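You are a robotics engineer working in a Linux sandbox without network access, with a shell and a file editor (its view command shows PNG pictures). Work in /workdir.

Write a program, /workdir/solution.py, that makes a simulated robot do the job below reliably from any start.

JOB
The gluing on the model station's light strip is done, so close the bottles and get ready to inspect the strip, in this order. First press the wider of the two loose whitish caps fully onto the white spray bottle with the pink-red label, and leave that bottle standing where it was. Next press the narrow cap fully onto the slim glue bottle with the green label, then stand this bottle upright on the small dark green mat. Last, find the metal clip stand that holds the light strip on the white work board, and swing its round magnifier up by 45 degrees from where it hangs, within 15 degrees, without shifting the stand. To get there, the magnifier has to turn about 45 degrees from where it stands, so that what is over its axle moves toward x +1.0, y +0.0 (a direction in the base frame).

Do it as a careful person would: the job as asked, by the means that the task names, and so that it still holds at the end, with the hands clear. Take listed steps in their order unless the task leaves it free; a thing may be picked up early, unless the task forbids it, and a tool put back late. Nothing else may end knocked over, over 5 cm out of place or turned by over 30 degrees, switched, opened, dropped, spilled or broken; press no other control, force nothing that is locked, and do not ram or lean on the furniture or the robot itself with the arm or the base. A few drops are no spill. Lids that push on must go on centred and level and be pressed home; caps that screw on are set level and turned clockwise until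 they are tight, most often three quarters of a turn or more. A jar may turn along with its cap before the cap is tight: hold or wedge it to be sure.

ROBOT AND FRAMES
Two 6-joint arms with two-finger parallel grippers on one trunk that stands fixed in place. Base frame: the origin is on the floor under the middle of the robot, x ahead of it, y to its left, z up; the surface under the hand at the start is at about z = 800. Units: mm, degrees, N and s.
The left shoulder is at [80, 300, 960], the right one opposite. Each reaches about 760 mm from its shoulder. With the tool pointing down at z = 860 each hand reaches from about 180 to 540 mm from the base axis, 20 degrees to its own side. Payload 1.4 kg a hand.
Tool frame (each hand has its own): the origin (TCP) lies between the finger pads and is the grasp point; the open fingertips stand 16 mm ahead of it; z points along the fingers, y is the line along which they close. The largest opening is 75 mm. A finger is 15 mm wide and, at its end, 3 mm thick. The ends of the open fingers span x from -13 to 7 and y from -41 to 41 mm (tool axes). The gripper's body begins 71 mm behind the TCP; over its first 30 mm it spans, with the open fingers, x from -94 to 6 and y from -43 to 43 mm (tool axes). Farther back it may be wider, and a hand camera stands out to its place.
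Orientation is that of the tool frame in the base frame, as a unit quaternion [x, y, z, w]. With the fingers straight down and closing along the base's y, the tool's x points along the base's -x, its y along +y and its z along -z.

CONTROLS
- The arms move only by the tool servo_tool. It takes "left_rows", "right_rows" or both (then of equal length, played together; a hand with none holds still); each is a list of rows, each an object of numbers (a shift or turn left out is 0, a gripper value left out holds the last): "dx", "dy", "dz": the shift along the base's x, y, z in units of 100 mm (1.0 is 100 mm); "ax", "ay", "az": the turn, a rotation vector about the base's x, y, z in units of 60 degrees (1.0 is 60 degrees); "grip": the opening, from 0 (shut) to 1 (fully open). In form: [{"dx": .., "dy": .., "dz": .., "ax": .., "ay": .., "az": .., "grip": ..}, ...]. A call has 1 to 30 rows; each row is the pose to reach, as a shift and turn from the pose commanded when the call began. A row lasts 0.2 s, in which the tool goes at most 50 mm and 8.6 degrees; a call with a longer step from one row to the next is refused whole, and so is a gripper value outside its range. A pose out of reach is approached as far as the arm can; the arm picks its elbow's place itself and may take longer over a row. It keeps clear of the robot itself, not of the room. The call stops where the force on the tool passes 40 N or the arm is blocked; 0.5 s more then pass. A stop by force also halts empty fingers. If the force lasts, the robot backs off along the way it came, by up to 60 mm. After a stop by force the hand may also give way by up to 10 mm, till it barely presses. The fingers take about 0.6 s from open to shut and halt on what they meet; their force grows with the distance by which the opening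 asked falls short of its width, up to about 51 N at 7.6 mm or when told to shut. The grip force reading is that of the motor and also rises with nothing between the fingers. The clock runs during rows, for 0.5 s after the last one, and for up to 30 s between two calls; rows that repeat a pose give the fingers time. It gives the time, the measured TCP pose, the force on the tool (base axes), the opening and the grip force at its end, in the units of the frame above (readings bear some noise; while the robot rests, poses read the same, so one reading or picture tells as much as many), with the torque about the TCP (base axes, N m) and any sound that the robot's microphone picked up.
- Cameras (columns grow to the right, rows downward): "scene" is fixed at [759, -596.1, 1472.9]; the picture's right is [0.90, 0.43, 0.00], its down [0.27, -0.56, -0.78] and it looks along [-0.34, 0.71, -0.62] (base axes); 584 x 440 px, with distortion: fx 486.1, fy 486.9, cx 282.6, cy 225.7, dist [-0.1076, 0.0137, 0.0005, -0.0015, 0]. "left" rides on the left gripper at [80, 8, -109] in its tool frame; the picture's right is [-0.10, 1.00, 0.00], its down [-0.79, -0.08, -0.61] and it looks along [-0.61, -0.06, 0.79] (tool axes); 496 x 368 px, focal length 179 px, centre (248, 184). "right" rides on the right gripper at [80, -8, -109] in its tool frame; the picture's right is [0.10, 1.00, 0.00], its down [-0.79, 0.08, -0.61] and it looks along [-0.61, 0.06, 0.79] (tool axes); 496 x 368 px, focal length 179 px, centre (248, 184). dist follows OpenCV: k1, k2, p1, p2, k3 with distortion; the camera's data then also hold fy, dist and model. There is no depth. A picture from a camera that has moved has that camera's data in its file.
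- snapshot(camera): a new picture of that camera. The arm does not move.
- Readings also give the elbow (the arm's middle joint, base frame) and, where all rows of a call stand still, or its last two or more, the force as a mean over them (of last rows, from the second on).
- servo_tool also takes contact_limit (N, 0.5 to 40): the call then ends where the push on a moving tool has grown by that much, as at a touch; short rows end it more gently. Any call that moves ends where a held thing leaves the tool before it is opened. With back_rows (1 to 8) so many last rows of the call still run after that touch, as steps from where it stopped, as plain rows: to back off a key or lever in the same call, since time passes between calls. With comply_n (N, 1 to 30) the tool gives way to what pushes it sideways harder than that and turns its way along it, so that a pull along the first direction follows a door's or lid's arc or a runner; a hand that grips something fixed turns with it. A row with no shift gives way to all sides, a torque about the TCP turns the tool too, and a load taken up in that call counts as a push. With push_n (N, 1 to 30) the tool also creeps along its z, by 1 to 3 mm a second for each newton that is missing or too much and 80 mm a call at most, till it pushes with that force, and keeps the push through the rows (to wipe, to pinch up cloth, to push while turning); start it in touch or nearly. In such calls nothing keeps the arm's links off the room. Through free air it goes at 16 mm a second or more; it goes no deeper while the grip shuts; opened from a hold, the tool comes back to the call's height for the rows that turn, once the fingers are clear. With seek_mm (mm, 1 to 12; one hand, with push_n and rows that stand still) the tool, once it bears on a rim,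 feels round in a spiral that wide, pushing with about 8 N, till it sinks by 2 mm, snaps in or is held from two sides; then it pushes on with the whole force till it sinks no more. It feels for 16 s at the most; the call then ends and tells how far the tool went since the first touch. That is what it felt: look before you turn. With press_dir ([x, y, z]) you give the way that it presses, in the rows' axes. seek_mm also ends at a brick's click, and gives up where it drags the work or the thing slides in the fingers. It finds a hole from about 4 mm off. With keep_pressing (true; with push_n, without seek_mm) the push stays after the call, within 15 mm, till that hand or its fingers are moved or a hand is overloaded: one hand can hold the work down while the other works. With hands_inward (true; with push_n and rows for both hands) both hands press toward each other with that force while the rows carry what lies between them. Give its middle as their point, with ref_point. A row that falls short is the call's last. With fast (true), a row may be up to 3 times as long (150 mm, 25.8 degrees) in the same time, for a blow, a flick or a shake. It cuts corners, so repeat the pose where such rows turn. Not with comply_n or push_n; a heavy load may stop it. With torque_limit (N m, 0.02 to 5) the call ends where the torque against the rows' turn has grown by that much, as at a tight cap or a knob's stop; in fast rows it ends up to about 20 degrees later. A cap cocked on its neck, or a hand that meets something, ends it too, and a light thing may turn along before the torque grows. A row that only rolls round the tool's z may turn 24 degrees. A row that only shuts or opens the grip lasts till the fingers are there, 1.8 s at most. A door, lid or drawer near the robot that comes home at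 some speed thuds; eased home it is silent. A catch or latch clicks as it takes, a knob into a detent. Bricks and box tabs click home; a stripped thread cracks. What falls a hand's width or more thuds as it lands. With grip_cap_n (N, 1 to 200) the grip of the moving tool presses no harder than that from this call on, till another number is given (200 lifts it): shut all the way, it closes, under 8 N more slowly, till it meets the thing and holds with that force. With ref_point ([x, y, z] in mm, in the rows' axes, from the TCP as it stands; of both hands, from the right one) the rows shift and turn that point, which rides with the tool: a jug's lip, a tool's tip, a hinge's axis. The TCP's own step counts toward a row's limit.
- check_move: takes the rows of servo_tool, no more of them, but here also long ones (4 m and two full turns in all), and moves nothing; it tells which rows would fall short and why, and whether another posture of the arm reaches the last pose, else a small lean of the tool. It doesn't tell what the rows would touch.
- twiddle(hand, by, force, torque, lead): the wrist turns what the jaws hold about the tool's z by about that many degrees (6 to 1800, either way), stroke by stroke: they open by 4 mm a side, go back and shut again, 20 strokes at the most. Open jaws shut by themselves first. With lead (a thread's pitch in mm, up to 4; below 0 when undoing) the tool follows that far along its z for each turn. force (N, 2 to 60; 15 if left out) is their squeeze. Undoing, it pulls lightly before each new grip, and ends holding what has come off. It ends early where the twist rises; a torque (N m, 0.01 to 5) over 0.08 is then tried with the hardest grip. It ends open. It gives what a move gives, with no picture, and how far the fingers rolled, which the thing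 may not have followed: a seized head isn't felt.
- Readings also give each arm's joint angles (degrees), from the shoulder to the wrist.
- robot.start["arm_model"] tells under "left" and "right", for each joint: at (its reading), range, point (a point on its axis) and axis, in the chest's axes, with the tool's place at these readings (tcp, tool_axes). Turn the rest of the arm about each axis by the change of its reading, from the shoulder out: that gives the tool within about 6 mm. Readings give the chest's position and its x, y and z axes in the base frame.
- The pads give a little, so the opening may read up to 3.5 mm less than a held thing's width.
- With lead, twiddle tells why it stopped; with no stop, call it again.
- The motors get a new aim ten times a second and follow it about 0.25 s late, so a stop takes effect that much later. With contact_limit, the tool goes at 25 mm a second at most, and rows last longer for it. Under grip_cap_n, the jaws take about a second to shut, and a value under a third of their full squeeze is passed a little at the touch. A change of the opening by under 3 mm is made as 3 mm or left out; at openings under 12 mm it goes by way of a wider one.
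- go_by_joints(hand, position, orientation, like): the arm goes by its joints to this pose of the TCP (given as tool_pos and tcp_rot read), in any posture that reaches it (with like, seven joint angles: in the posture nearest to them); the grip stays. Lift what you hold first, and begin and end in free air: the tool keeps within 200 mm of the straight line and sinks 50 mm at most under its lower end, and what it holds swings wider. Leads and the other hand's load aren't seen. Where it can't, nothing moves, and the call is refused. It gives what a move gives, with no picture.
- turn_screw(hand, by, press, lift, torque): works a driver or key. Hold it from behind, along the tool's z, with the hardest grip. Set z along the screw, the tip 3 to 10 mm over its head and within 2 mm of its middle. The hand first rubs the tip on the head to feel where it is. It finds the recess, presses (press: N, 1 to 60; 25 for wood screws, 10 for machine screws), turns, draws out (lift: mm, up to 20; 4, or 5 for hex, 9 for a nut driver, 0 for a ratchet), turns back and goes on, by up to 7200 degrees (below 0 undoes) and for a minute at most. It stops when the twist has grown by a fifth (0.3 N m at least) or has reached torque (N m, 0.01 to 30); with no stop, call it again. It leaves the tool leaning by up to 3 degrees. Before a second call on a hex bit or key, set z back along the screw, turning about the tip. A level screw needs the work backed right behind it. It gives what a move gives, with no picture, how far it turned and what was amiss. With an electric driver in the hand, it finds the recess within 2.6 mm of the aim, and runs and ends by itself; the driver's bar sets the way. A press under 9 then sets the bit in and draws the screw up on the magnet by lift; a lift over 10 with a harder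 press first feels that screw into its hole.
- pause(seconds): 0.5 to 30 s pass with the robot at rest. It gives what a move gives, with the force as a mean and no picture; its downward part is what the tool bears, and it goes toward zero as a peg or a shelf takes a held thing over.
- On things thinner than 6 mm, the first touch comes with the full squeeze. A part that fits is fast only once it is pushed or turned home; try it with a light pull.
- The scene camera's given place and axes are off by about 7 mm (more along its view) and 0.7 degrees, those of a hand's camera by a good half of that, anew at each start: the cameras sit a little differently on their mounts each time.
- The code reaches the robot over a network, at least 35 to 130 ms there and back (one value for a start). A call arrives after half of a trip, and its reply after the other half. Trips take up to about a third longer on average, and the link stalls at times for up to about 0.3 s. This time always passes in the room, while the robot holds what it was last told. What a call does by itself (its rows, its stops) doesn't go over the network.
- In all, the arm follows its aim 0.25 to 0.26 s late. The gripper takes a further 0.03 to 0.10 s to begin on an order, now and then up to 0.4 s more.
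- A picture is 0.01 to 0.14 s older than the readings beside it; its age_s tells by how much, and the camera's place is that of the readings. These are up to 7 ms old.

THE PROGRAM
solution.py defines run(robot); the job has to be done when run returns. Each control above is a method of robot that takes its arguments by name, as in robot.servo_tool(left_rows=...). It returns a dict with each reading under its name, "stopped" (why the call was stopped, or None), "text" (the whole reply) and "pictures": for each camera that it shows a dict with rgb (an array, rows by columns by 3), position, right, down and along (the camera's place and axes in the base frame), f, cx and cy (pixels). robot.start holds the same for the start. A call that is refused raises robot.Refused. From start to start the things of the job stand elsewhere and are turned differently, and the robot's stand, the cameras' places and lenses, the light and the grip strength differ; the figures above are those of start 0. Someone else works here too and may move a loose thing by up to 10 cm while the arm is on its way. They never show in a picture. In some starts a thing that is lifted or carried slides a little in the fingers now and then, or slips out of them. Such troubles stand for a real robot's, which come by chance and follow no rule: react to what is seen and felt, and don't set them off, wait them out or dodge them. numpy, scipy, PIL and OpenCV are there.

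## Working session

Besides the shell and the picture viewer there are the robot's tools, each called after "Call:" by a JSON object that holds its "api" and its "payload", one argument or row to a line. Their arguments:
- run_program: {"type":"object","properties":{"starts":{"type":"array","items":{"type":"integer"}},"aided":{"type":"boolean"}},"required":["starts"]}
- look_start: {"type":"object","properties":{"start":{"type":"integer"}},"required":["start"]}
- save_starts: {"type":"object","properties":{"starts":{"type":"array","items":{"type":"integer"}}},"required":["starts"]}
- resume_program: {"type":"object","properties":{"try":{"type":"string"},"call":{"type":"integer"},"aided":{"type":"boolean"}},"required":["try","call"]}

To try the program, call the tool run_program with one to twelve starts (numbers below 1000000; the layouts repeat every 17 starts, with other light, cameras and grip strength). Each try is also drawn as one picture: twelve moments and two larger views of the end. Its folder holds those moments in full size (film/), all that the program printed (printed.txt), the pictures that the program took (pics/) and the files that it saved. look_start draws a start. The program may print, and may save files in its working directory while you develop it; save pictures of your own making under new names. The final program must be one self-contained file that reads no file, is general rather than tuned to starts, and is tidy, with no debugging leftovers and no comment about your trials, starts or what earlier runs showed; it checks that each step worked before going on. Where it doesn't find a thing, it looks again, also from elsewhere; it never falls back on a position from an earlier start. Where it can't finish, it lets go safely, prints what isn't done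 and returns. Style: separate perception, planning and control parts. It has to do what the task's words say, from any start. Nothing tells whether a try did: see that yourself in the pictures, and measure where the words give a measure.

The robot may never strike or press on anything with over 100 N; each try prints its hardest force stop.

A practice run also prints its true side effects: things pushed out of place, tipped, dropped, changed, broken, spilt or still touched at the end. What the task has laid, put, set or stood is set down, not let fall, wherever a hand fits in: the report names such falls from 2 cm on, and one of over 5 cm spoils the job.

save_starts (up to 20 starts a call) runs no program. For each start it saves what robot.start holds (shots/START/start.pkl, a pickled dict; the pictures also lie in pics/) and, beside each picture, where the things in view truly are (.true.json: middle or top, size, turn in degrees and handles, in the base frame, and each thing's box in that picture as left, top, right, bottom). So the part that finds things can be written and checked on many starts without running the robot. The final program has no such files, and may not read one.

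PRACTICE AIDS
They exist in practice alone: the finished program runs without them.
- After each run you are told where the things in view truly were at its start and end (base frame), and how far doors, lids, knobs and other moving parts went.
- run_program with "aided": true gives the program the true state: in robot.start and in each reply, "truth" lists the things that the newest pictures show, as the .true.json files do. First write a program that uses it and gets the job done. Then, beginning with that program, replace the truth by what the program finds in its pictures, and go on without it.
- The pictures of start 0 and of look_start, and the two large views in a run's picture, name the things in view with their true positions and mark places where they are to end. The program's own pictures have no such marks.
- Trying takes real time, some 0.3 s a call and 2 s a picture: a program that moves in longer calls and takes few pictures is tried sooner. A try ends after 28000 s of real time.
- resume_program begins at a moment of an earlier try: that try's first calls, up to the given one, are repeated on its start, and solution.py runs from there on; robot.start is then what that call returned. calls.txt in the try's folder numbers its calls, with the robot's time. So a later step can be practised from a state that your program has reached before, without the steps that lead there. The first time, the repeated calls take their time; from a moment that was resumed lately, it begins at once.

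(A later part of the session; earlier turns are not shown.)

```bash
cd /workdir && cat src/00_head.py src/10_things.py src/20_view.py src/24_finger.py src/26_bench.py
```

```text
"""Cap the spray bottle and the glue bottle, stand the glue bottle on the green mat, and swing the magnifier up.

Lengths are in mm, angles in degrees and forces in N, in the base frame unless a name says otherwise.
"""
import copy
import re
from dataclasses import dataclass

import cv2
import numpy as np
from scipy.ndimage import maximum_filter
from scipy.spatial.transform import Rotation

# ======================================================================================================================
# Geometry
# ======================================================================================================================

UP = np.array([0.0, 0.0, 1.0])


def turn(rotvec):
    """Rotation matrix of a rotation vector."""
    return Rotation.from_rotvec(np.asarray(rotvec, float), degrees=True).as_matrix()


def turn_of(matrix):
    """Rotation vector of a rotation matrix."""
    return Rotation.from_matrix(matrix).as_rotvec(degrees=True)


def length(vector):
    return float(np.linalg.norm(vector))


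def unit(vector):
    return vector / np.maximum(np.linalg.norm(vector, axis=-1, keepdims=True), 1e-9)


def level(vector):
    """The horizontal part of a vector."""
    return np.asarray(vector, float) * [1.0, 1.0, 0.0]


def heading(yaw):
    return np.array([np.cos(np.radians(yaw)), np.sin(np.radians(yaw)), 0.0])


def yaw_of(vector):
    return float(np.degrees(np.arctan2(vector[1], vector[0])))


def angle_between(a, b):
    return float(np.degrees(np.arccos(np.clip(unit(a) @ unit(b), -1.0, 1.0))))


def turn_onto(a, b):
    """The shortest turn that takes direction a to direction b."""
    return turn(unit(np.cross(a, b)) * angle_between(a, b))


def tool_rotation(yaw, pitch):
    """Tool axes for jaws that close level, the fingers leaning from straight down toward the heading."""
    return turn([0, 0, yaw]) @ turn([0, -pitch, 0]) @ np.diag([-1.0, 1.0, -1.0])


def lattice(*ticks):
    """All combinations of the ticks, one to a row."""
    return np.stack(np.meshgrid(*ticks, indexing="ij"), -1).reshape(-1, len(ticks))


def span(reach, pitch):
    """Ticks at this pitch, from at least -reach to at least reach."""
    count = np.ceil(reach / pitch)
    return np.arange(-count, count + 0.5) * pitch


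# ======================================================================================================================
# The things of the job
# ======================================================================================================================

class Shape:
    """A body of revolution, given by its (radius, height) profile from the foot up."""

    def __init__(self, name, profile, scale=1.0):
        self.name = name
        self.profile = np.array(profile, float) * scale
        self.radius, self.height = self.profile.max(0)
        self.is_bottle = self.height > 50

    def topped_by(self, cap, seat):
        """This shape with a cap whose rim sits at that height."""
        return Shape(self.name, np.vstack([self.profile[self.profile[:, 1] < seat], cap.profile + [0, seat]]))

    def contains(self, offsets, axis):
        """Which of these offsets from the foot lie inside the body."""
        height = offsets @ axis
        radius = np.sqrt(np.maximum((offsets ** 2).sum(-1) - height ** 2, 0))
        return radius < np.interp(height, self.profile[:, 1], self.profile[:, 0], left=-1, right=-1)

    def outline(self, foot, axis, eye, step):
        """Points on the silhouette as seen from eye, about step apart, and their outward normals."""
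        to_eye = eye - foot
        rise = to_eye @ axis
        distance = max(length(to_eye - rise * axis), 1e-3)
        front = (to_eye - rise * axis) / distance
        corners = np.vstack([[0, 0], self.profile, [0, self.height]])
        sides = np.diff(corners, axis=0)
        normals = unit(sides[:, ::-1] * [1, -1])
        found = []  # rows of: radius, height, angle from the front, radial and axial part of the normal
        for start, side, normal in zip(corners, sides, normals):
            if normal[0] > 0.05:
                count = max(1, round(length(side) / step))
                r, z = (start + (np.arange(count)[:, None] + 0.5) / count * side).T
                cosine = (r + normal[1] / normal[0] * (z - rise)) / distance
                rows = np.c_[r, z, np.arccos(np.clip(cosine, -1, 1)), np.tile(normal, (count, 1))]
                found.append(rows[np.abs(cosine) < 1])
        for (r, z), below, above in zip(self.profile, normals, normals[1:]):
            if below[0] * above[1] > below[1] * above[0]:
                count = max(3, int(np.pi * r / step))
                around = (np.arange(count) + 0.5) / count * np.pi
                sight = np.c_[r - distance * np.cos(around), np.full(count, z - rise)]
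                a, b = sight @ below, sight @ above
                normal = unit(np.abs(b)[:, None] * below + np.abs(a)[:, None] * above)
                found.append(np.c_[np.full(count, r), np.full(count, z), around, normal][a * b < 0])
        rows = np.vstack(found)
        rows = np.vstack([rows, rows * [1, 1, -1, 1, 1]])
        outward = np.cos(rows[:, 2:3]) * front + np.sin(rows[:, 2:3]) * np.cross(axis, front)
        points = rows[:, :1] * outward + rows[:, 1:2] * axis
        normals = rows[:, 3:4] * outward + rows[:, 4:5] * axis
        along = np.linspace(-0.6, 0.6, 81)[:, None] * self.height
        probes = (points + 0.3 * normals)[:, None] + unit(points - to_eye)[:, None] * along
        free = ~self.contains(probes, axis).any(1)
        return foot + points[free], normals[free]


@dataclass
class Body:
    """A shape at a place; if it was fitted to a picture, also how well, and how much of it was in view."""

    shape: Shape
    foot: np.ndarray
    axis: np.ndarray
    quality: float = 0.0
    seen: float = 0.0
    tilt_covariance: np.ndarray = None

    @property
    def name(self):
        return self.shape.name

    @property
    def middle(self):
        return self.point(self.shape.height / 2)

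    @property
    def tilt(self):
        return angle_between(self.axis, UP)

    def point(self, height):
        return self.foot + height * self.axis

    def placed(self, position, rotation):
        """The same body, given in a frame's own axes, in the axes that hold that frame."""
        return Body(self.shape, position + rotation @ self.foot, rotation @ self.axis)

    def relative_to(self, position, rotation):
        return Body(self.shape, (self.foot - position) @ rotation, self.axis @ rotation)


@dataclass
class Closure:
    """A bottle and its push-on cap."""

    bottle: Shape
    cap: Shape
    seat: float  # height of the cap's rim on the closed bottle
    grip_height: float  # of the tool's point over the cap's rim
    grip_width: float  # the opening of jaws that hold the cap
    ledges: tuple = ()  # heights of flat tops on which a cap that is off centre comes to rest


SPRAY = Closure(
    Shape("spray bottle", [(17.5, 0), (18.1, 1.2), (18.1, 70.5), (17.3, 75.7), (15.2, 78.8), (14.3, 79), (14.1, 95.6),
                           (13.2, 97.4), (8.6, 97.9), (8.5, 103.8), (2.1, 104), (2.1, 109), (6.25, 109.5),
                           (6.25, 119.8), (5, 121)], 1.012),
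    Shape("wide cap", [(11.1, 0), (11.1, 2.5), (10.8, 3.5), (10, 25), (9.4, 27), (8, 28)], 0.972),
    seat=98.0, grip_height=25.0, grip_width=19.5, ledges=(104.3, 122.0))
GLUE = Closure(
    Shape("glue bottle", [(11, 0), (13.1, 2.2), (13.1, 56.5), (12.3, 61.9), (10, 66), (8.45, 68.1), (8.4, 74.8),
                          (7.3, 76.8), (4.2, 77.6), (3.6, 81), (1, 95)]),
    Shape("narrow cap", [(6.1, 0), (6.1, 1.6), (4.3, 8.5), (3.55, 14), (3.55, 20.3), (4.9, 20.8), (4.9, 22.5)], 0.98),
    seat=77.0, grip_height=24.0, grip_width=9.5)

BENCH_HEIGHT = 800.0
BENCH_MIDDLE, BENCH_REACH = np.array([450.0, 0.0, BENCH_HEIGHT]), (220.0, 420.0)  # the part that the hands can work on
MAT_SIZE, MAT_THICKNESS = (230.0, 114.0), 4.0
WORK_BOARD = ((0.0, 35.0), (150.0, 200.0))  # beyond the mat's far edge: from what distance on things stand how high

RING_RADIUS, RING_THICKNESS, LENS_RADIUS = 30.0, 8.0, 28.4
RING_HEIGHT = BENCH_HEIGHT + 56.0
RING_ARM = np.array([-69.0, 3.0, -25.0])  # from the hinge to the middle of the hanging ring
STAND_FOOT = np.array([12.0, 4.0, -52.0])  # from the hinge to the middle of the stand's foot
RING_NORMAL = unit(np.array([-0.63, 0.53, 0.57]))
HINGE_AXIS = unit(np.array([0.04, 1.0, 0.0]))  # what is over the axle moves toward +x
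RING_YAW = yaw_of(-RING_NORMAL)
SWING = 45.0
SWING_SLACK = 3.0  # the magnifier stays this many degrees behind the hand
BEAR_DOWN = 2.0  # the hand aims this much too low, which keeps the light stand on its feet
PIVOT_SHIFT = np.array([0.0, 0.0, 8.0])  # it turns about a point this far from the hinge, so as not to push the stand

PRESS_LIMIT = 30.0
CARRY_GRIP_HEIGHT = 48.0


@dataclass
class Mat:
    middle: np.ndarray
    along: np.ndarray
    across: np.ndarray  # away from the robot

    def margin(self, points):
        """How far points lie inside the mat's edges."""
        return (np.divide(MAT_SIZE, 2) - np.abs((points - self.middle) @ np.c_[self.along, self.across])).min(-1)


@dataclass
class Magnifier:
    hinge: np.ndarray
    angle: float = 0.0  # swung up from where it hung

    @property
    def swung(self):
        return turn(HINGE_AXIS * self.angle)

    @property
    def middle(self):
        return self.hinge + self.swung @ RING_ARM

    @property
    def normal(self):
        return self.swung @ RING_NORMAL

    def moved_to(self, middle):
        return Magnifier(self.hinge + middle - self.middle, self.angle)


# ======================================================================================================================
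# Perception
# ======================================================================================================================

def edge_slope(image):
    """The image's gradient, squashed so that a strong edge counts little more than a clear one."""
    soft = cv2.GaussianBlur(image, (0, 0), 0.9)
    slope = np.dstack([cv2.Sobel(soft, cv2.CV_32F, 1, 0), cv2.Sobel(soft, cv2.CV_32F, 0, 1)]) / 8
    return slope / np.sqrt((slope ** 2).sum(-1, keepdims=True) + 6.0 ** 2)


def sample(image, pixels):
    """Interpolated values on a two-dimensional array of pixels."""
    pixels = np.clip(pixels, -9, 9999).astype(np.float32)
    return cv2.remap(image, pixels[..., 0], pixels[..., 1], cv2.INTER_CUBIC, borderMode=cv2.BORDER_REPLICATE)


def circle(radius, normal, count):
    first = unit(np.cross(normal, [0.0, 0.0, 1.0] if abs(normal[2]) < 0.9 else [1.0, 0.0, 0.0]))
    around = np.linspace(0, 2 * np.pi, count, endpoint=False)[:, None]
    return radius * (np.cos(around) * first + np.sin(around) * np.cross(normal, first))


class View:
    """One picture with the camera that took it, and a mask of the pixels that something known covers."""

    def __init__(self, picture):
        self.position = np.array(picture["position"], float)
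        axes = np.array([picture["right"], picture["down"], picture["along"]], float)
        self.rotation = Rotation.from_matrix(axes.T).as_matrix()
        self.focal = np.array([picture["f"], picture.get("fy", picture["f"])], float)
        self.centre = np.array([picture["cx"], picture["cy"]], float) - 0.5
        self.dist = np.array(picture["dist"], float) if "dist" in picture else None
        colour = np.array(picture["rgb"][..., :3], np.float32)
        self.size = np.array(colour.shape[1::-1])
        self.hidden = np.zeros(colour.shape[:2], np.uint8)
        self.colour = colour * (130.0 / max(float(np.percentile(colour[..., 1], 85)), 30.0))
        self.pale = cv2.GaussianBlur(self.colour[..., 2] - 0.35 * self.colour[..., 0], (0, 0), 0.6)
        self.slope = edge_slope(self.pale)

    def copy(self):
        view = copy.copy(self)
        view.hidden = self.hidden.copy()
        return view

    def project(self, points):
        local = (points - self.position) @ self.rotation
        xy = local[..., :2] / np.maximum(local[..., 2:], 1e-3)
        if self.dist is not None:
            k1, k2, p1, p2, k3 = self.dist
            x, y = xy[..., :1], xy[..., 1:]
            rr = np.minimum(x * x + y * y, 1.5)
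            skew = np.concatenate([2 * p1 * x * y + p2 * (rr + 2 * x * x), p1 * (rr + 2 * y * y) + 2 * p2 * x * y], -1)
            xy = xy * (1 + rr * (k1 + rr * (k2 + rr * k3))) + skew
        return xy * self.focal + self.centre

    def depth(self, points):
        return (points - self.position) @ self.rotation[:, 2]

    def scale_at(self, point):
        """Millimetres that one pixel covers at a point."""
        return max(float(self.depth(point)), 10.0) / self.focal[0]

    def flatten(self, normals):
        """The directions in the picture of an outline's normals."""
        return unit((normals @ self.rotation)[:, :2])

    def lookup(self, image, pixels):
        """Nearest-pixel values, and which of the pixels are in plain view."""
        index = np.rint(np.clip(pixels, -1, self.size)).astype(int)
        inside = np.all((index >= 3) & (index < self.size - 3), -1)
        x, y = np.minimum(index[..., 0], self.size[0] - 1), np.minimum(index[..., 1], self.size[1] - 1)
        return image[y, x], inside & (self.hidden[y, x] == 0)

    def sees(self, pixels):
        return self.lookup(self.hidden, pixels)[1]

    def share_seen(self, body):
        return float(self.sees(self.project(body.point(np.linspace(0, body.shape.height, 7)[:, None]))).mean())

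    def cover(self, corners, convex=True):
        """Mask a polygon, or the hull of some points, with a rim of one pixel."""
        if self.depth(corners).min() > 5:
            pixels = np.rint(np.clip(self.project(corners), -2000, 2000) * 16).astype(np.int32)
            pixels = cv2.convexHull(pixels) if convex else pixels
            cv2.fillPoly(self.hidden, [pixels], 1, shift=4)
            cv2.polylines(self.hidden, [pixels], True, 1, 2, shift=4)

    def cover_body(self, body, margin=0.5):
        rings = [body.point(height) + circle(radius + margin, body.axis, 16) for radius, height in body.shape.profile]
        for lower, upper in zip(rings, rings[1:]):
            self.cover(np.vstack([lower, upper]))

    def cover_spheres(self, spheres):
        for sphere in spheres:
            self.cover(sphere[:3] + circle(sphere[3], unit(sphere[:3] - self.position), 12))


# A finger's two edges as its own camera sees them, in tool axes; y counts outward from the pad.
FINGER_FRONT = np.array([(6.7, 2.3, 15), (6.7, 3.9, 9), (6.5, 6.5, -2.5), (6.4, 7.8, -9), (6.6, 9.5, -15.3),
                         (6.5, 13.7, -24.7), (6.2, 17.5, -32.8), (6.3, 23.5, -47.8), (6.3, 27, -62)])
FINGER_BACK = np.array([(2.7, 0, 16.1), (-5.5, 0, 15), (-11.6, 0.1, 9.2), (-20, 0.4, 0.7), (-27.8, 0.9, -8.1),
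                        (-32, 0.9, -14.7), (-60, 1, -62)])


def finger_edge(edge, side, opening):
    return (edge + [0, opening / 2, 0]) * [1, side, 1]


def finger_outline(eye, opening):
    """Points along the ends of both fingers' edges and their outward normals, in tool axes."""
    points, normals = [], []
    for side in (-1, 1):
        for edge, outward in ((FINGER_FRONT[:-2], side), (FINGER_BACK[:-1], -side)):
            corners = finger_edge(edge, side, opening)
            for a, b in zip(corners, corners[1:]):
                normal = unit(np.cross(b - a, a - eye))
                count = int(length(np.cross(b - a, unit(a - eye))))
                points += [a + (b - a) * (k + 0.5) / count for k in range(count)]
                normals += [normal * np.sign(normal[1] * outward)] * count
    return np.array(points), np.array(normals)


def camera_mount_error(view, tcp, rotation, opening):
    """How far a hand's camera sits from its stated place (tool axes), by the open fingers; and the fit's quality."""
    dark = cv2.GaussianBlur(0.5 * view.colour[..., 2] - view.colour[..., 0], (0, 0), 0.6)
    points, normals = finger_outline((view.position - tcp) @ rotation, opening)
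    points, normals = tcp + points @ rotation.T, view.flatten(normals @ rotation.T)
    shift = best_shift(view, edge_slope(dark), points, normals, search_grid(view, tcp, 18.0))[0]
    swell, roll = 0.0, 0.0
    sight = unit(tcp - view.position)
    for reach in (4, 3, 2, 2, 1.5, 1.5):
        moved = tcp + shift + (points - tcp) @ turn(roll * sight).T
        offsets, strengths = find_edges(view, dark, view.project(moved) + swell * normals, normals, reach)
        shifting = shift_jacobian(view, moved, normals)
        jacobian = np.c_[shifting, np.radians(np.cross(moved - tcp - shift, shifting)) @ sight, np.ones(len(points))]
        back = -np.r_[shift, roll, swell]
        change, weights, _ = robust_step(jacobian, offsets, strengths, reach, [10, 10, 10, 0.4, 0.2], back)
        shift, roll, swell = shift + change[:3], roll + change[3], swell + change[4]
    return -shift @ rotation, weights.mean()


def cover_gripper(view, tcp, rotation, opening):
    """Mask what a gripper's fingers and body hide from its own camera."""
    for side in (-1, 1):
        finger = np.vstack([finger_edge(FINGER_FRONT, side, opening), finger_edge(FINGER_BACK, side, opening)[::-1]])
        view.cover(tcp + finger @ rotation.T, convex=False)
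    for half_width, near, far in ((27 + opening / 2, -54, -74), (50, -60, -140)):
        view.cover(tcp + lattice([7], [-half_width, half_width], [near, far]) @ rotation.T)


@dataclass
class Vantage:
    """A pose from which the magnifier is watched, and what it showed before the first touch."""

    pose: tuple
    view: View
    ring: Magnifier
    parallax: np.ndarray  # how far from its place as seen from here the hand finds the magnifier


class Bench:
    """What has been seen on the bench so far."""

    def __init__(self):
        self.shapes = [SPRAY.bottle, GLUE.bottle, SPRAY.cap, GLUE.cap]  # all that stands loose, the larger first
        self.bodies = {}
        self.mat = None
        self.magnifier = None

    def put(self, body):
        self.shapes = sorted([shape for shape in self.shapes if shape.name != body.name] + [body.shape],
                             key=lambda shape: -shape.height)
        self.bodies[body.name] = body

    def take(self, name):
        self.shapes = [shape for shape in self.shapes if shape.name != name]
        self.bodies.pop(name, None)

    def locate_all(self, views):
        """Place everything by what these pictures agree on. Returns the names of the things not found."""
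        views, missing = [view.copy() for view in views], set()
        for shape in self.shapes:
            body, matches = locate(views, shape)
            if body is None:
                missing.add(shape.name)
                continue
            self.bodies[shape.name] = body
            for view, match in zip(views, matches):
                view.cover_body(match or body, 2.0)
        return missing

    def refresh(self, view):
        """Measure anew all that stands in plain view. Returns the names of the things found."""
        view, found = view.copy(), set()
        for shape in self.shapes:
            known = self.bodies.get(shape.name)
            if known is None:
                continue
            if view.share_seen(known) > 0.5 and view.depth(known.middle) < 420:
                body = refind(view, known, 25.0) or refind(view, known, 125.0)
                if body is not None:
                    self.bodies[shape.name] = body
                    found.add(shape.name)
            view.cover_body(self.bodies[shape.name], 1.5)
        return found

    def cover_others(self, view, name):
        for body in self.bodies.values():
            if body.name != name:
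                view.cover_body(body, 1.5)

    def obstacles(self, *ignored):
        """Upright cylinders that hold what is in the way: rows of x, y, top and radius."""
        rows = [np.r_[body.point(height), radius] for body in self.bodies.values() if body.name not in ignored
                for radius, height in body.shape.profile]
        if self.mat is not None:
            for setback, top in WORK_BOARD:
                middle = self.mat.middle + self.mat.across * (MAT_SIZE[1] / 2 + setback + 5000)
                rows.append(np.r_[middle[:2], BENCH_HEIGHT + top, 5000])
        if self.magnifier is not None:
            rows.append(np.r_[self.magnifier.hinge + 20 * UP, 35])
            if "magnifier" not in ignored:
                rows.append(np.r_[self.magnifier.middle + RING_RADIUS * UP, RING_RADIUS + 2])
        return np.array(rows).reshape(-1, 4)
```

```bash
cd /workdir && cat src/30_plan.py
```

```text
# ======================================================================================================================
# Planning
# ======================================================================================================================

class Setback(Exception):
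    """Something did not go as expected, so the step has to be begun anew."""


class Kinematics:
    """Forward and inverse kinematics of one arm in the base frame."""

    MOVING = [0, 1, 3, 4, 5, 6]

    def __init__(self, model, chest_position, chest_axes):
        to_base = np.array(chest_axes, float).T
        self.zero = np.array(model["at"], float)[self.MOVING]
        self.limits = np.array(model["range"], float)[self.MOVING]
        self.points = np.array(model["point"], float)[self.MOVING] @ to_base.T + chest_position
        self.axes = unit(np.array(model["axis"], float)[self.MOVING] @ to_base.T)
        self.tcp = to_base @ np.array(model["tcp"], float) + chest_position
        self.tool = Rotation.from_matrix(to_base @ np.array(model["tool_axes"], float).T).as_matrix()

    def chain(self, joints):
        """Tool position and axes, and each joint's point and axis."""
        steps = turn(self.axes * (joints - self.zero)[:, None])
        rotation, shift, points, axes = np.eye(3), np.zeros(3), [], []
        for step, point, axis in zip(steps, self.points, self.axes):
            points.append(rotation @ point + shift)
            axes.append(rotation @ axis)
            rotation = rotation @ step
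            shift = points[-1] - rotation @ point
        return rotation @ self.tcp + shift, rotation @ self.tool, np.array(points), np.array(axes)

    def forward(self, joints):
        return self.chain(joints)[:2]

    def slack(self, joints):
        """How much farther the arm could stretch."""
        shoulder, elbow, wrist = self.chain(joints)[2][1:4]
        return length(elbow - shoulder) + length(wrist - elbow) - length(wrist - shoulder)

    def inverse(self, position, rotation, seed, margin, offsets=0.0):
        """Joint angles for a pose, this far inside their ranges; None if it is out of reach."""
        low, high = self.limits[:, 0] + margin, self.limits[:, 1] - margin
        low[2] += 3 * margin
        joints = np.array(seed, float)
        for _ in range(40):
            at, axes_now, points, axes = self.chain(joints + offsets)
            error = np.r_[position - at, 200 * np.radians(turn_of(rotation @ axes_now.T))]
            if length(error) < 0.02:
                return joints
            jacobian = np.vstack([np.cross(axes, at - points).T, 200 * axes.T])
            step = np.degrees(np.linalg.solve(jacobian.T @ jacobian + 25 * np.eye(6), jacobian.T @ error))
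            moved = np.clip(joints + step * min(1.0, 20 / np.abs(step).max()), low, high)
            if np.abs(moved - joints).max() < 1e-3:
                break
            joints = moved
        return None


FULL_OPENING = 75.0
CAMERA_PLACE = np.array([80.0, 0.0, -109.0])
LOOKOUT_HEIGHT = BENCH_HEIGHT + 165.0  # the fingers pass well over the bottles
EASY_SLACK, STROKE_SLACK, LEAST_SLACK = 25.0, 18.0, 6.0  # an arm that is nearly stretched out does not move true
EASY_REACH = 570.0
GRIP_LEAD = 4.0  # a cap's axis lies this far ahead of the tool's point, in the middle of the pads


def hand_spheres(opening, held=None):
    """Spheres that hold a hand, its camera and its load: rows of x, y, z and radius in tool axes."""
    rows = [(80, 0, -112, 24), (50, 0, -125, 14), (20, 0, -135, 14),
            (-44, 0, -115, 40), (-44, 0, -160, 42), (-90, 0, -166, 40)]
    rows += [(x, y, -82, 17) for x in (-79, -44, -9) for y in (-42, -14, 14, 42)]
    for z in (13, 6, -2, -10, -20, -30, -42, -54):
        back = np.interp(-z, -FINGER_BACK[1:, 2], FINGER_BACK[1:, 0])
        radius = max(2.5, np.interp(-z, -FINGER_FRONT[:, 2], FINGER_FRONT[:, 1]) / 2)
        rows += [(x, side * (opening / 2 + radius), z, radius)
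                 for side in (-1, 1) for x in np.linspace(back + radius, 7 - radius, 3)]
    if held is not None:
        radius = held.shape.radius
        rows += [(*held.point(height), radius) for height in np.linspace(radius / 2, held.shape.height - radius / 2, 6)]
    return np.array(rows, float)


def placed_spheres(spheres, poses):
    return np.vstack([np.c_[position + spheres[:, :3] @ rotation.T, spheres[:, 3]] for position, rotation in poses])


def clearance(spheres, obstacles):
    """The least gap between spheres and upright cylinders."""
    if not len(obstacles):
        return np.inf
    beside = np.linalg.norm(spheres[:, None, :2] - obstacles[:, :2], axis=-1) - obstacles[:, 3]
    above = spheres[:, None, 2] - obstacles[:, 2]
    return float((np.hypot(np.maximum(beside, 0), np.maximum(above, 0)) - spheres[:, 3:]).min())


def sight_cost(pose, body, obstacles):
    """A cost for the loose things that come near the hand camera's line of sight through a body, or hide it."""
    eye, radius = pose[0] + pose[1] @ CAMERA_PLACE, body.shape.radius
    points = body.middle + np.arange(-150.0, 101.0, 5.0)[:, None] * unit(body.middle - eye)
    points = points[points[:, 2] > BENCH_HEIGHT]
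    sight, loose = np.c_[points, np.full(len(points), radius)], obstacles[obstacles[:, 3] < 20]
    hidden = max(-clearance(sight, loose[loose[:, 2] > BENCH_HEIGHT + 45]) / radius, 0)
    return 0.7 * max(8 - clearance(sight, loose), 0) + 80 * hidden ** 2


def failure_cost(arm, pose):
    """A cost for being like a pose in which this hand has had a setback."""
    return sum(20.0 for position, rotation in arm.failed_poses
               if length(position - pose[0]) < 60 and abs(turn_of(rotation @ pose[1].T)[2]) < 18)


def straight(start, goal, step):
    """Poses along the straight way from one pose to another, at most step mm and a quarter as many degrees apart."""
    swing = turn_of(goal[1] @ start[1].T)
    count = max(1, int(np.ceil(max(length(goal[0] - start[0]), 4 * length(swing)) / step)))
    shares = np.arange(1, count + 1) / count
    return [(start[0] + share * (goal[0] - start[0]), turn(share * swing) @ start[1]) for share in shares]


def shifted(pose, shift):
    return pose[0] + shift, pose[1]


def plan_route(arm, goal, obstacles, step, wanted=25.0):
    """Poses that take a hand clear of everything to a goal: directly, else by way of a height or a side step."""
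    start, spheres = arm.pose, hand_spheres(arm.opening, arm.held)
    at_ends = min(clearance(placed_spheres(spheres, [pose]), obstacles) for pose in (start, goal))
    aside = np.cross(UP, unit(level(goal[0] - start[0])))
    ways = [[goal]]
    for bend in (-180, -120, -60, 60, 120, 180):
        halfway = (start[0] + goal[0]) / 2 + bend * aside, turn(turn_of(goal[1] @ start[1].T) / 2) @ start[1]
        ways.append([halfway, goal])
    for height, back in lattice(BENCH_HEIGHT + np.array([80, 110, 140, 170, 200, 230]), [0, 40, 80, 130]):
        rises = [max(height - pose[0][2], 0) for pose in (start, goal)]
        ways.append([shifted(pose, rise * UP - min(back, 2 * rise) * heading(arm.bearing(pose[0])))
                     for pose, rise in zip((start, goal), rises)] + [goal])
    routes = []
    for way in ways:
        poses = [pose for leg in zip([start] + way, way) for pose in straight(*leg, step)]
        gaps = np.array([clearance(placed_spheres(spheres, [pose]), obstacles) for pose in poses])
        from_ends = np.array([min(length(pose[0] - start[0]), length(pose[0] - goal[0])) for pose in poses])
        shortfall = np.maximum(np.minimum(wanted, at_ends + from_ends / 4) - gaps, 0).max()
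        if gaps.min() > min(at_ends - 2, 3):
            climb = max(pose[0][2] for pose in poses) - max(start[0][2], goal[0][2])
            routes.append((len(poses) * step + 40 * shortfall + (1 if arm.held is None else 4) * max(climb, 0), poses))
    for _, poses in sorted(routes, key=lambda route: route[0]):
        if arm.trace(poses) is not None:
            return poses
    raise Setback(f"the {arm.name} hand has no clear way")


def plan_lookout(arm, point, distance=50.0, body=None, obstacles=None):
    """A pose over the bottles' height, short of a point, from which the camera sees it and the body there well."""
    options = []
    for swerve, back, pitch in lattice(span(60, 20), [0, 40, 80, 120, 160], [30, 35, 40]):
        yaw = arm.bearing(point) + swerve
        pose = level(point) - (distance + back) * heading(yaw) + LOOKOUT_HEIGHT * UP, tool_rotation(yaw, pitch)
        hidden = 0.0 if body is None else 3 * sight_cost(pose, body, obstacles)
        options.append((0.4 * abs(swerve) + 0.15 * back + 0.1 * pitch + hidden + failure_cost(arm, pose), pose))
    for _, pose in sorted(options, key=lambda option: option[0]):
        if arm.solve(*pose, margin=5.0) is not None:
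            return pose
    raise Setback(f"the {arm.name} hand cannot get a view")


def opening_for(shape):
    return 2 * shape.radius + (22 if shape.radius > 10 else 16)


def grip_pose(foot, height, rotation):
    """The pose that has an upright thing in the middle of the pads, at this height over its foot."""
    return foot + height * UP - GRIP_LEAD * unit(level(rotation[:, 2])), rotation


def plan_stance(arm, body, height, pitch, opening, obstacles, rise, push=0.0):
    """The best way to turn a hand at this pitch for work on a body, coming down by rise: its cost and its rotation."""
    spheres, stances = hand_spheres(opening), []
    for swerve in range(-84, 85, 12):
        pose = grip_pose(body.foot, height, tool_rotation(arm.bearing(body.foot) + swerve, pitch))
        poses = [shifted(pose, up * UP) for up in (0, rise / 2, rise)]
        gap = clearance(placed_spheres(spheres, poses), obstacles)
        if gap > 3:
            hidden = max(sight_cost(pose, body, obstacles) for pose in poses[::2])
            stances.append((0.2 * abs(swerve) + 1.5 * max(20 - gap, 0) + hidden + failure_cost(arm, pose), pose))
    best = np.inf, None
    for cost, pose in sorted(stances, key=lambda stance: stance[0]):
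        raised = arm.solve(*shifted(pose, rise * UP)) if cost < best[0] else None
        if raised is not None and arm.can_push(pose, push):
            slack = arm.kinematics.slack(raised)
            cost += 0.02 * max(length(level(pose[0] - arm.base)) - 450, 0) + 2 * max(EASY_SLACK - slack, 0)
            if slack > LEAST_SLACK and cost < best[0]:
                best = cost, pose[1]
    return best


def plan_cap_pick(arm, cap, closure, pitch, obstacles):
    return plan_stance(arm, cap, closure.grip_height, pitch, opening_for(cap.shape), obstacles, rise=28.0)


def plan_cap_press(arm, bottle, closure, pitch, obstacles):
    rise = closure.bottle.height - closure.seat + 15
    return plan_stance(arm, bottle, closure.seat + closure.grip_height, pitch, opening_for(closure.cap), obstacles,
                       rise=rise, push=PRESS_LIMIT)


def plan_capping(arms, closure, bench, favoured=None):
    """The arm and the pitch that suit both the cap and its bottle best."""
    cap, bottle = bench.bodies[closure.cap.name], bench.bodies[closure.bottle.name]
    options = [(abs(pitch - 30) * 1.5 - 25 * (arm is favoured)
                + plan_cap_pick(arm, cap, closure, pitch, bench.obstacles(cap.name))[0]
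                + plan_cap_press(arm, bottle, closure, pitch, bench.obstacles(cap.name, bottle.name))[0], arm, pitch)
               for arm in arms for pitch in (25, 30, 35, 40, 45)]
    cost, arm, pitch = min(options, key=lambda option: option[0])
    if cost == np.inf:
        raise Setback(f"no hand can bring the {cap.name} to its bottle")
    return arm, pitch


def ledge_error(arm, closure, foot):
    """How far a bottle stands from this foot along the line of sight, by the ledge on which the held cap rests."""
    rim = arm.load.foot
    excess = min((rim[2] - foot[2] - ledge for ledge in closure.ledges), key=abs, default=0.0)
    sight = rim - arm.eye
    return 0.85 * np.clip(excess, -4.0, 6.0) * sight / sight[2] if abs(excess) < 8 else np.zeros(3)


def plan_bottle_grip(arm, bottle, pitch, obstacles):
    return plan_stance(arm, bottle, CARRY_GRIP_HEIGHT, pitch, opening_for(bottle.shape), obstacles, rise=30.0)


def mat_spots(mat):
    """Places on the mat, each with a cost for lying off its middle."""
    return [(0.3 * abs(along) + 0.5 * abs(across), mat.middle + along * mat.along + across * mat.across)
            for along, across in lattice(span(40, 20), [-24, -12, 0])]


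def relay_spots(bottle, taker, bench):
    """Free places on the bare bench where the taker has a bottle in easy reach, each with a cost for the way there."""
    others = np.array([body.foot for body in bench.bodies.values() if body.name != bottle.name])
    feet = bottle.foot + lattice(span(210, 30), span(210, 30), [0.0])
    return [(0.2 * length(foot - bottle.foot), foot) for foot in feet
            if length(level(foot - taker.base)) < EASY_REACH and foot[0] > BENCH_MIDDLE[0] - 100
            and (foot - bench.mat.middle) @ bench.mat.across < -MAT_SIZE[1] / 2 - 70
            and np.linalg.norm(level(others - foot), axis=1).min() > 100]


def plan_spot(arm, shape, pitch, spots, obstacles):
    """The best of these spots for a bottle: its cost, the foot's place and the hand's rotation."""
    best = np.inf, None, None
    for spot_cost, foot in sorted(spots, key=lambda spot: spot[0])[:20]:
        if spot_cost < best[0]:
            cost, rotation = plan_bottle_grip(arm, Body(shape, foot, UP), pitch, obstacles)
            best = min(best, (cost + spot_cost, foot, rotation), key=lambda spot: spot[0])
    return best


def plan_carry(arms, bottle, spots, obstacles):
    """The cost, the arm and the pitch that suit both a bottle and one of these spots best."""
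    best = np.inf, None, None
    for pitch in (45, 50, 40, 55):
        for arm in arms:
            cost = abs(pitch - 45) + plan_bottle_grip(arm, bottle, pitch, obstacles)[0]
            if cost < best[0]:
                cost += plan_spot(arm, bottle.shape, pitch, spots, obstacles)[0]
                best = min(best, (cost, arm, pitch), key=lambda option: option[0])
    return best


def plan_ring_view(arm, point, distance, yaw):
    """A pose whose camera, just over the bottles' height, sees the magnifier at a slant, so that its rim is bold."""
    for back in distance + np.array([0, 30, 60, 90]):
        pose = level(point) - back * heading(yaw) + (LOOKOUT_HEIGHT + 15) * UP, tool_rotation(yaw, 55)
        if arm.solve(*pose, margin=5.0) is not None:
            return pose
    raise Setback(f"the {arm.name} hand cannot get a view")


def ring_grip_pose(ring, rotation, back=0.0):
    """The pose with the jaws across the magnifier, or this far short of it."""
    return ring.middle + rotation @ [3.0, 0.0, 2.0 - back], rotation


def plan_stroke(arm, pose, ring, goal, drag=0.0 * UP):
    """Angles and poses that turn the gripped magnifier toward the goal and drag its stand, while the arm has slack."""
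    stroke, pivot = [], ring.hinge + PIVOT_SHIFT
    count = 1 + int(max(abs(goal - ring.angle) / 4, length(drag) / 2.5))
    for index, angle in enumerate(np.linspace(ring.angle, goal, count + 1)[1:], 1):
        swung = turn(HINGE_AXIS * (angle - ring.angle))
        shift = min(2.5 * index, length(drag)) * unit(drag) - BEAR_DOWN * min(index / 3, 1) * UP
        turned = pivot + swung @ (pose[0] - pivot) + shift, swung @ pose[1]
        joints = arm.solve(*turned, margin=7.0)
        if joints is None or index > 2 and arm.kinematics.slack(joints) < STROKE_SLACK:
            break
        stroke.append((angle, turned))
    return stroke


def plan_ring_grip(arm, ring, goal, obstacles):
    """How to turn the hand for a grip on the magnifier: just flat enough to reach the goal, if there is room."""
    bench_height = ring.hinge[2] + RING_ARM[2] - RING_HEIGHT + BENCH_HEIGHT
    obstacles = np.vstack([obstacles[obstacles[:, 3] < 20], [0, 0, bench_height, 5000]])
    best, best_left = None, np.inf
    for pitch in range(56, 120, 2):
        pose = ring_grip_pose(ring, ring.swung @ tool_rotation(RING_YAW, pitch))
        if clearance(placed_spheres(hand_spheres(FULL_OPENING), [pose]), obstacles) > 14 and arm.solve(*pose) is not None:
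            left = min((abs(goal - angle) for angle, _ in plan_stroke(arm, pose, ring, goal)), default=np.inf)
            if left < best_left:
                best, best_left = pose[1], left
    if best is None:
        raise Setback("the magnifier is out of reach")
    return best
```

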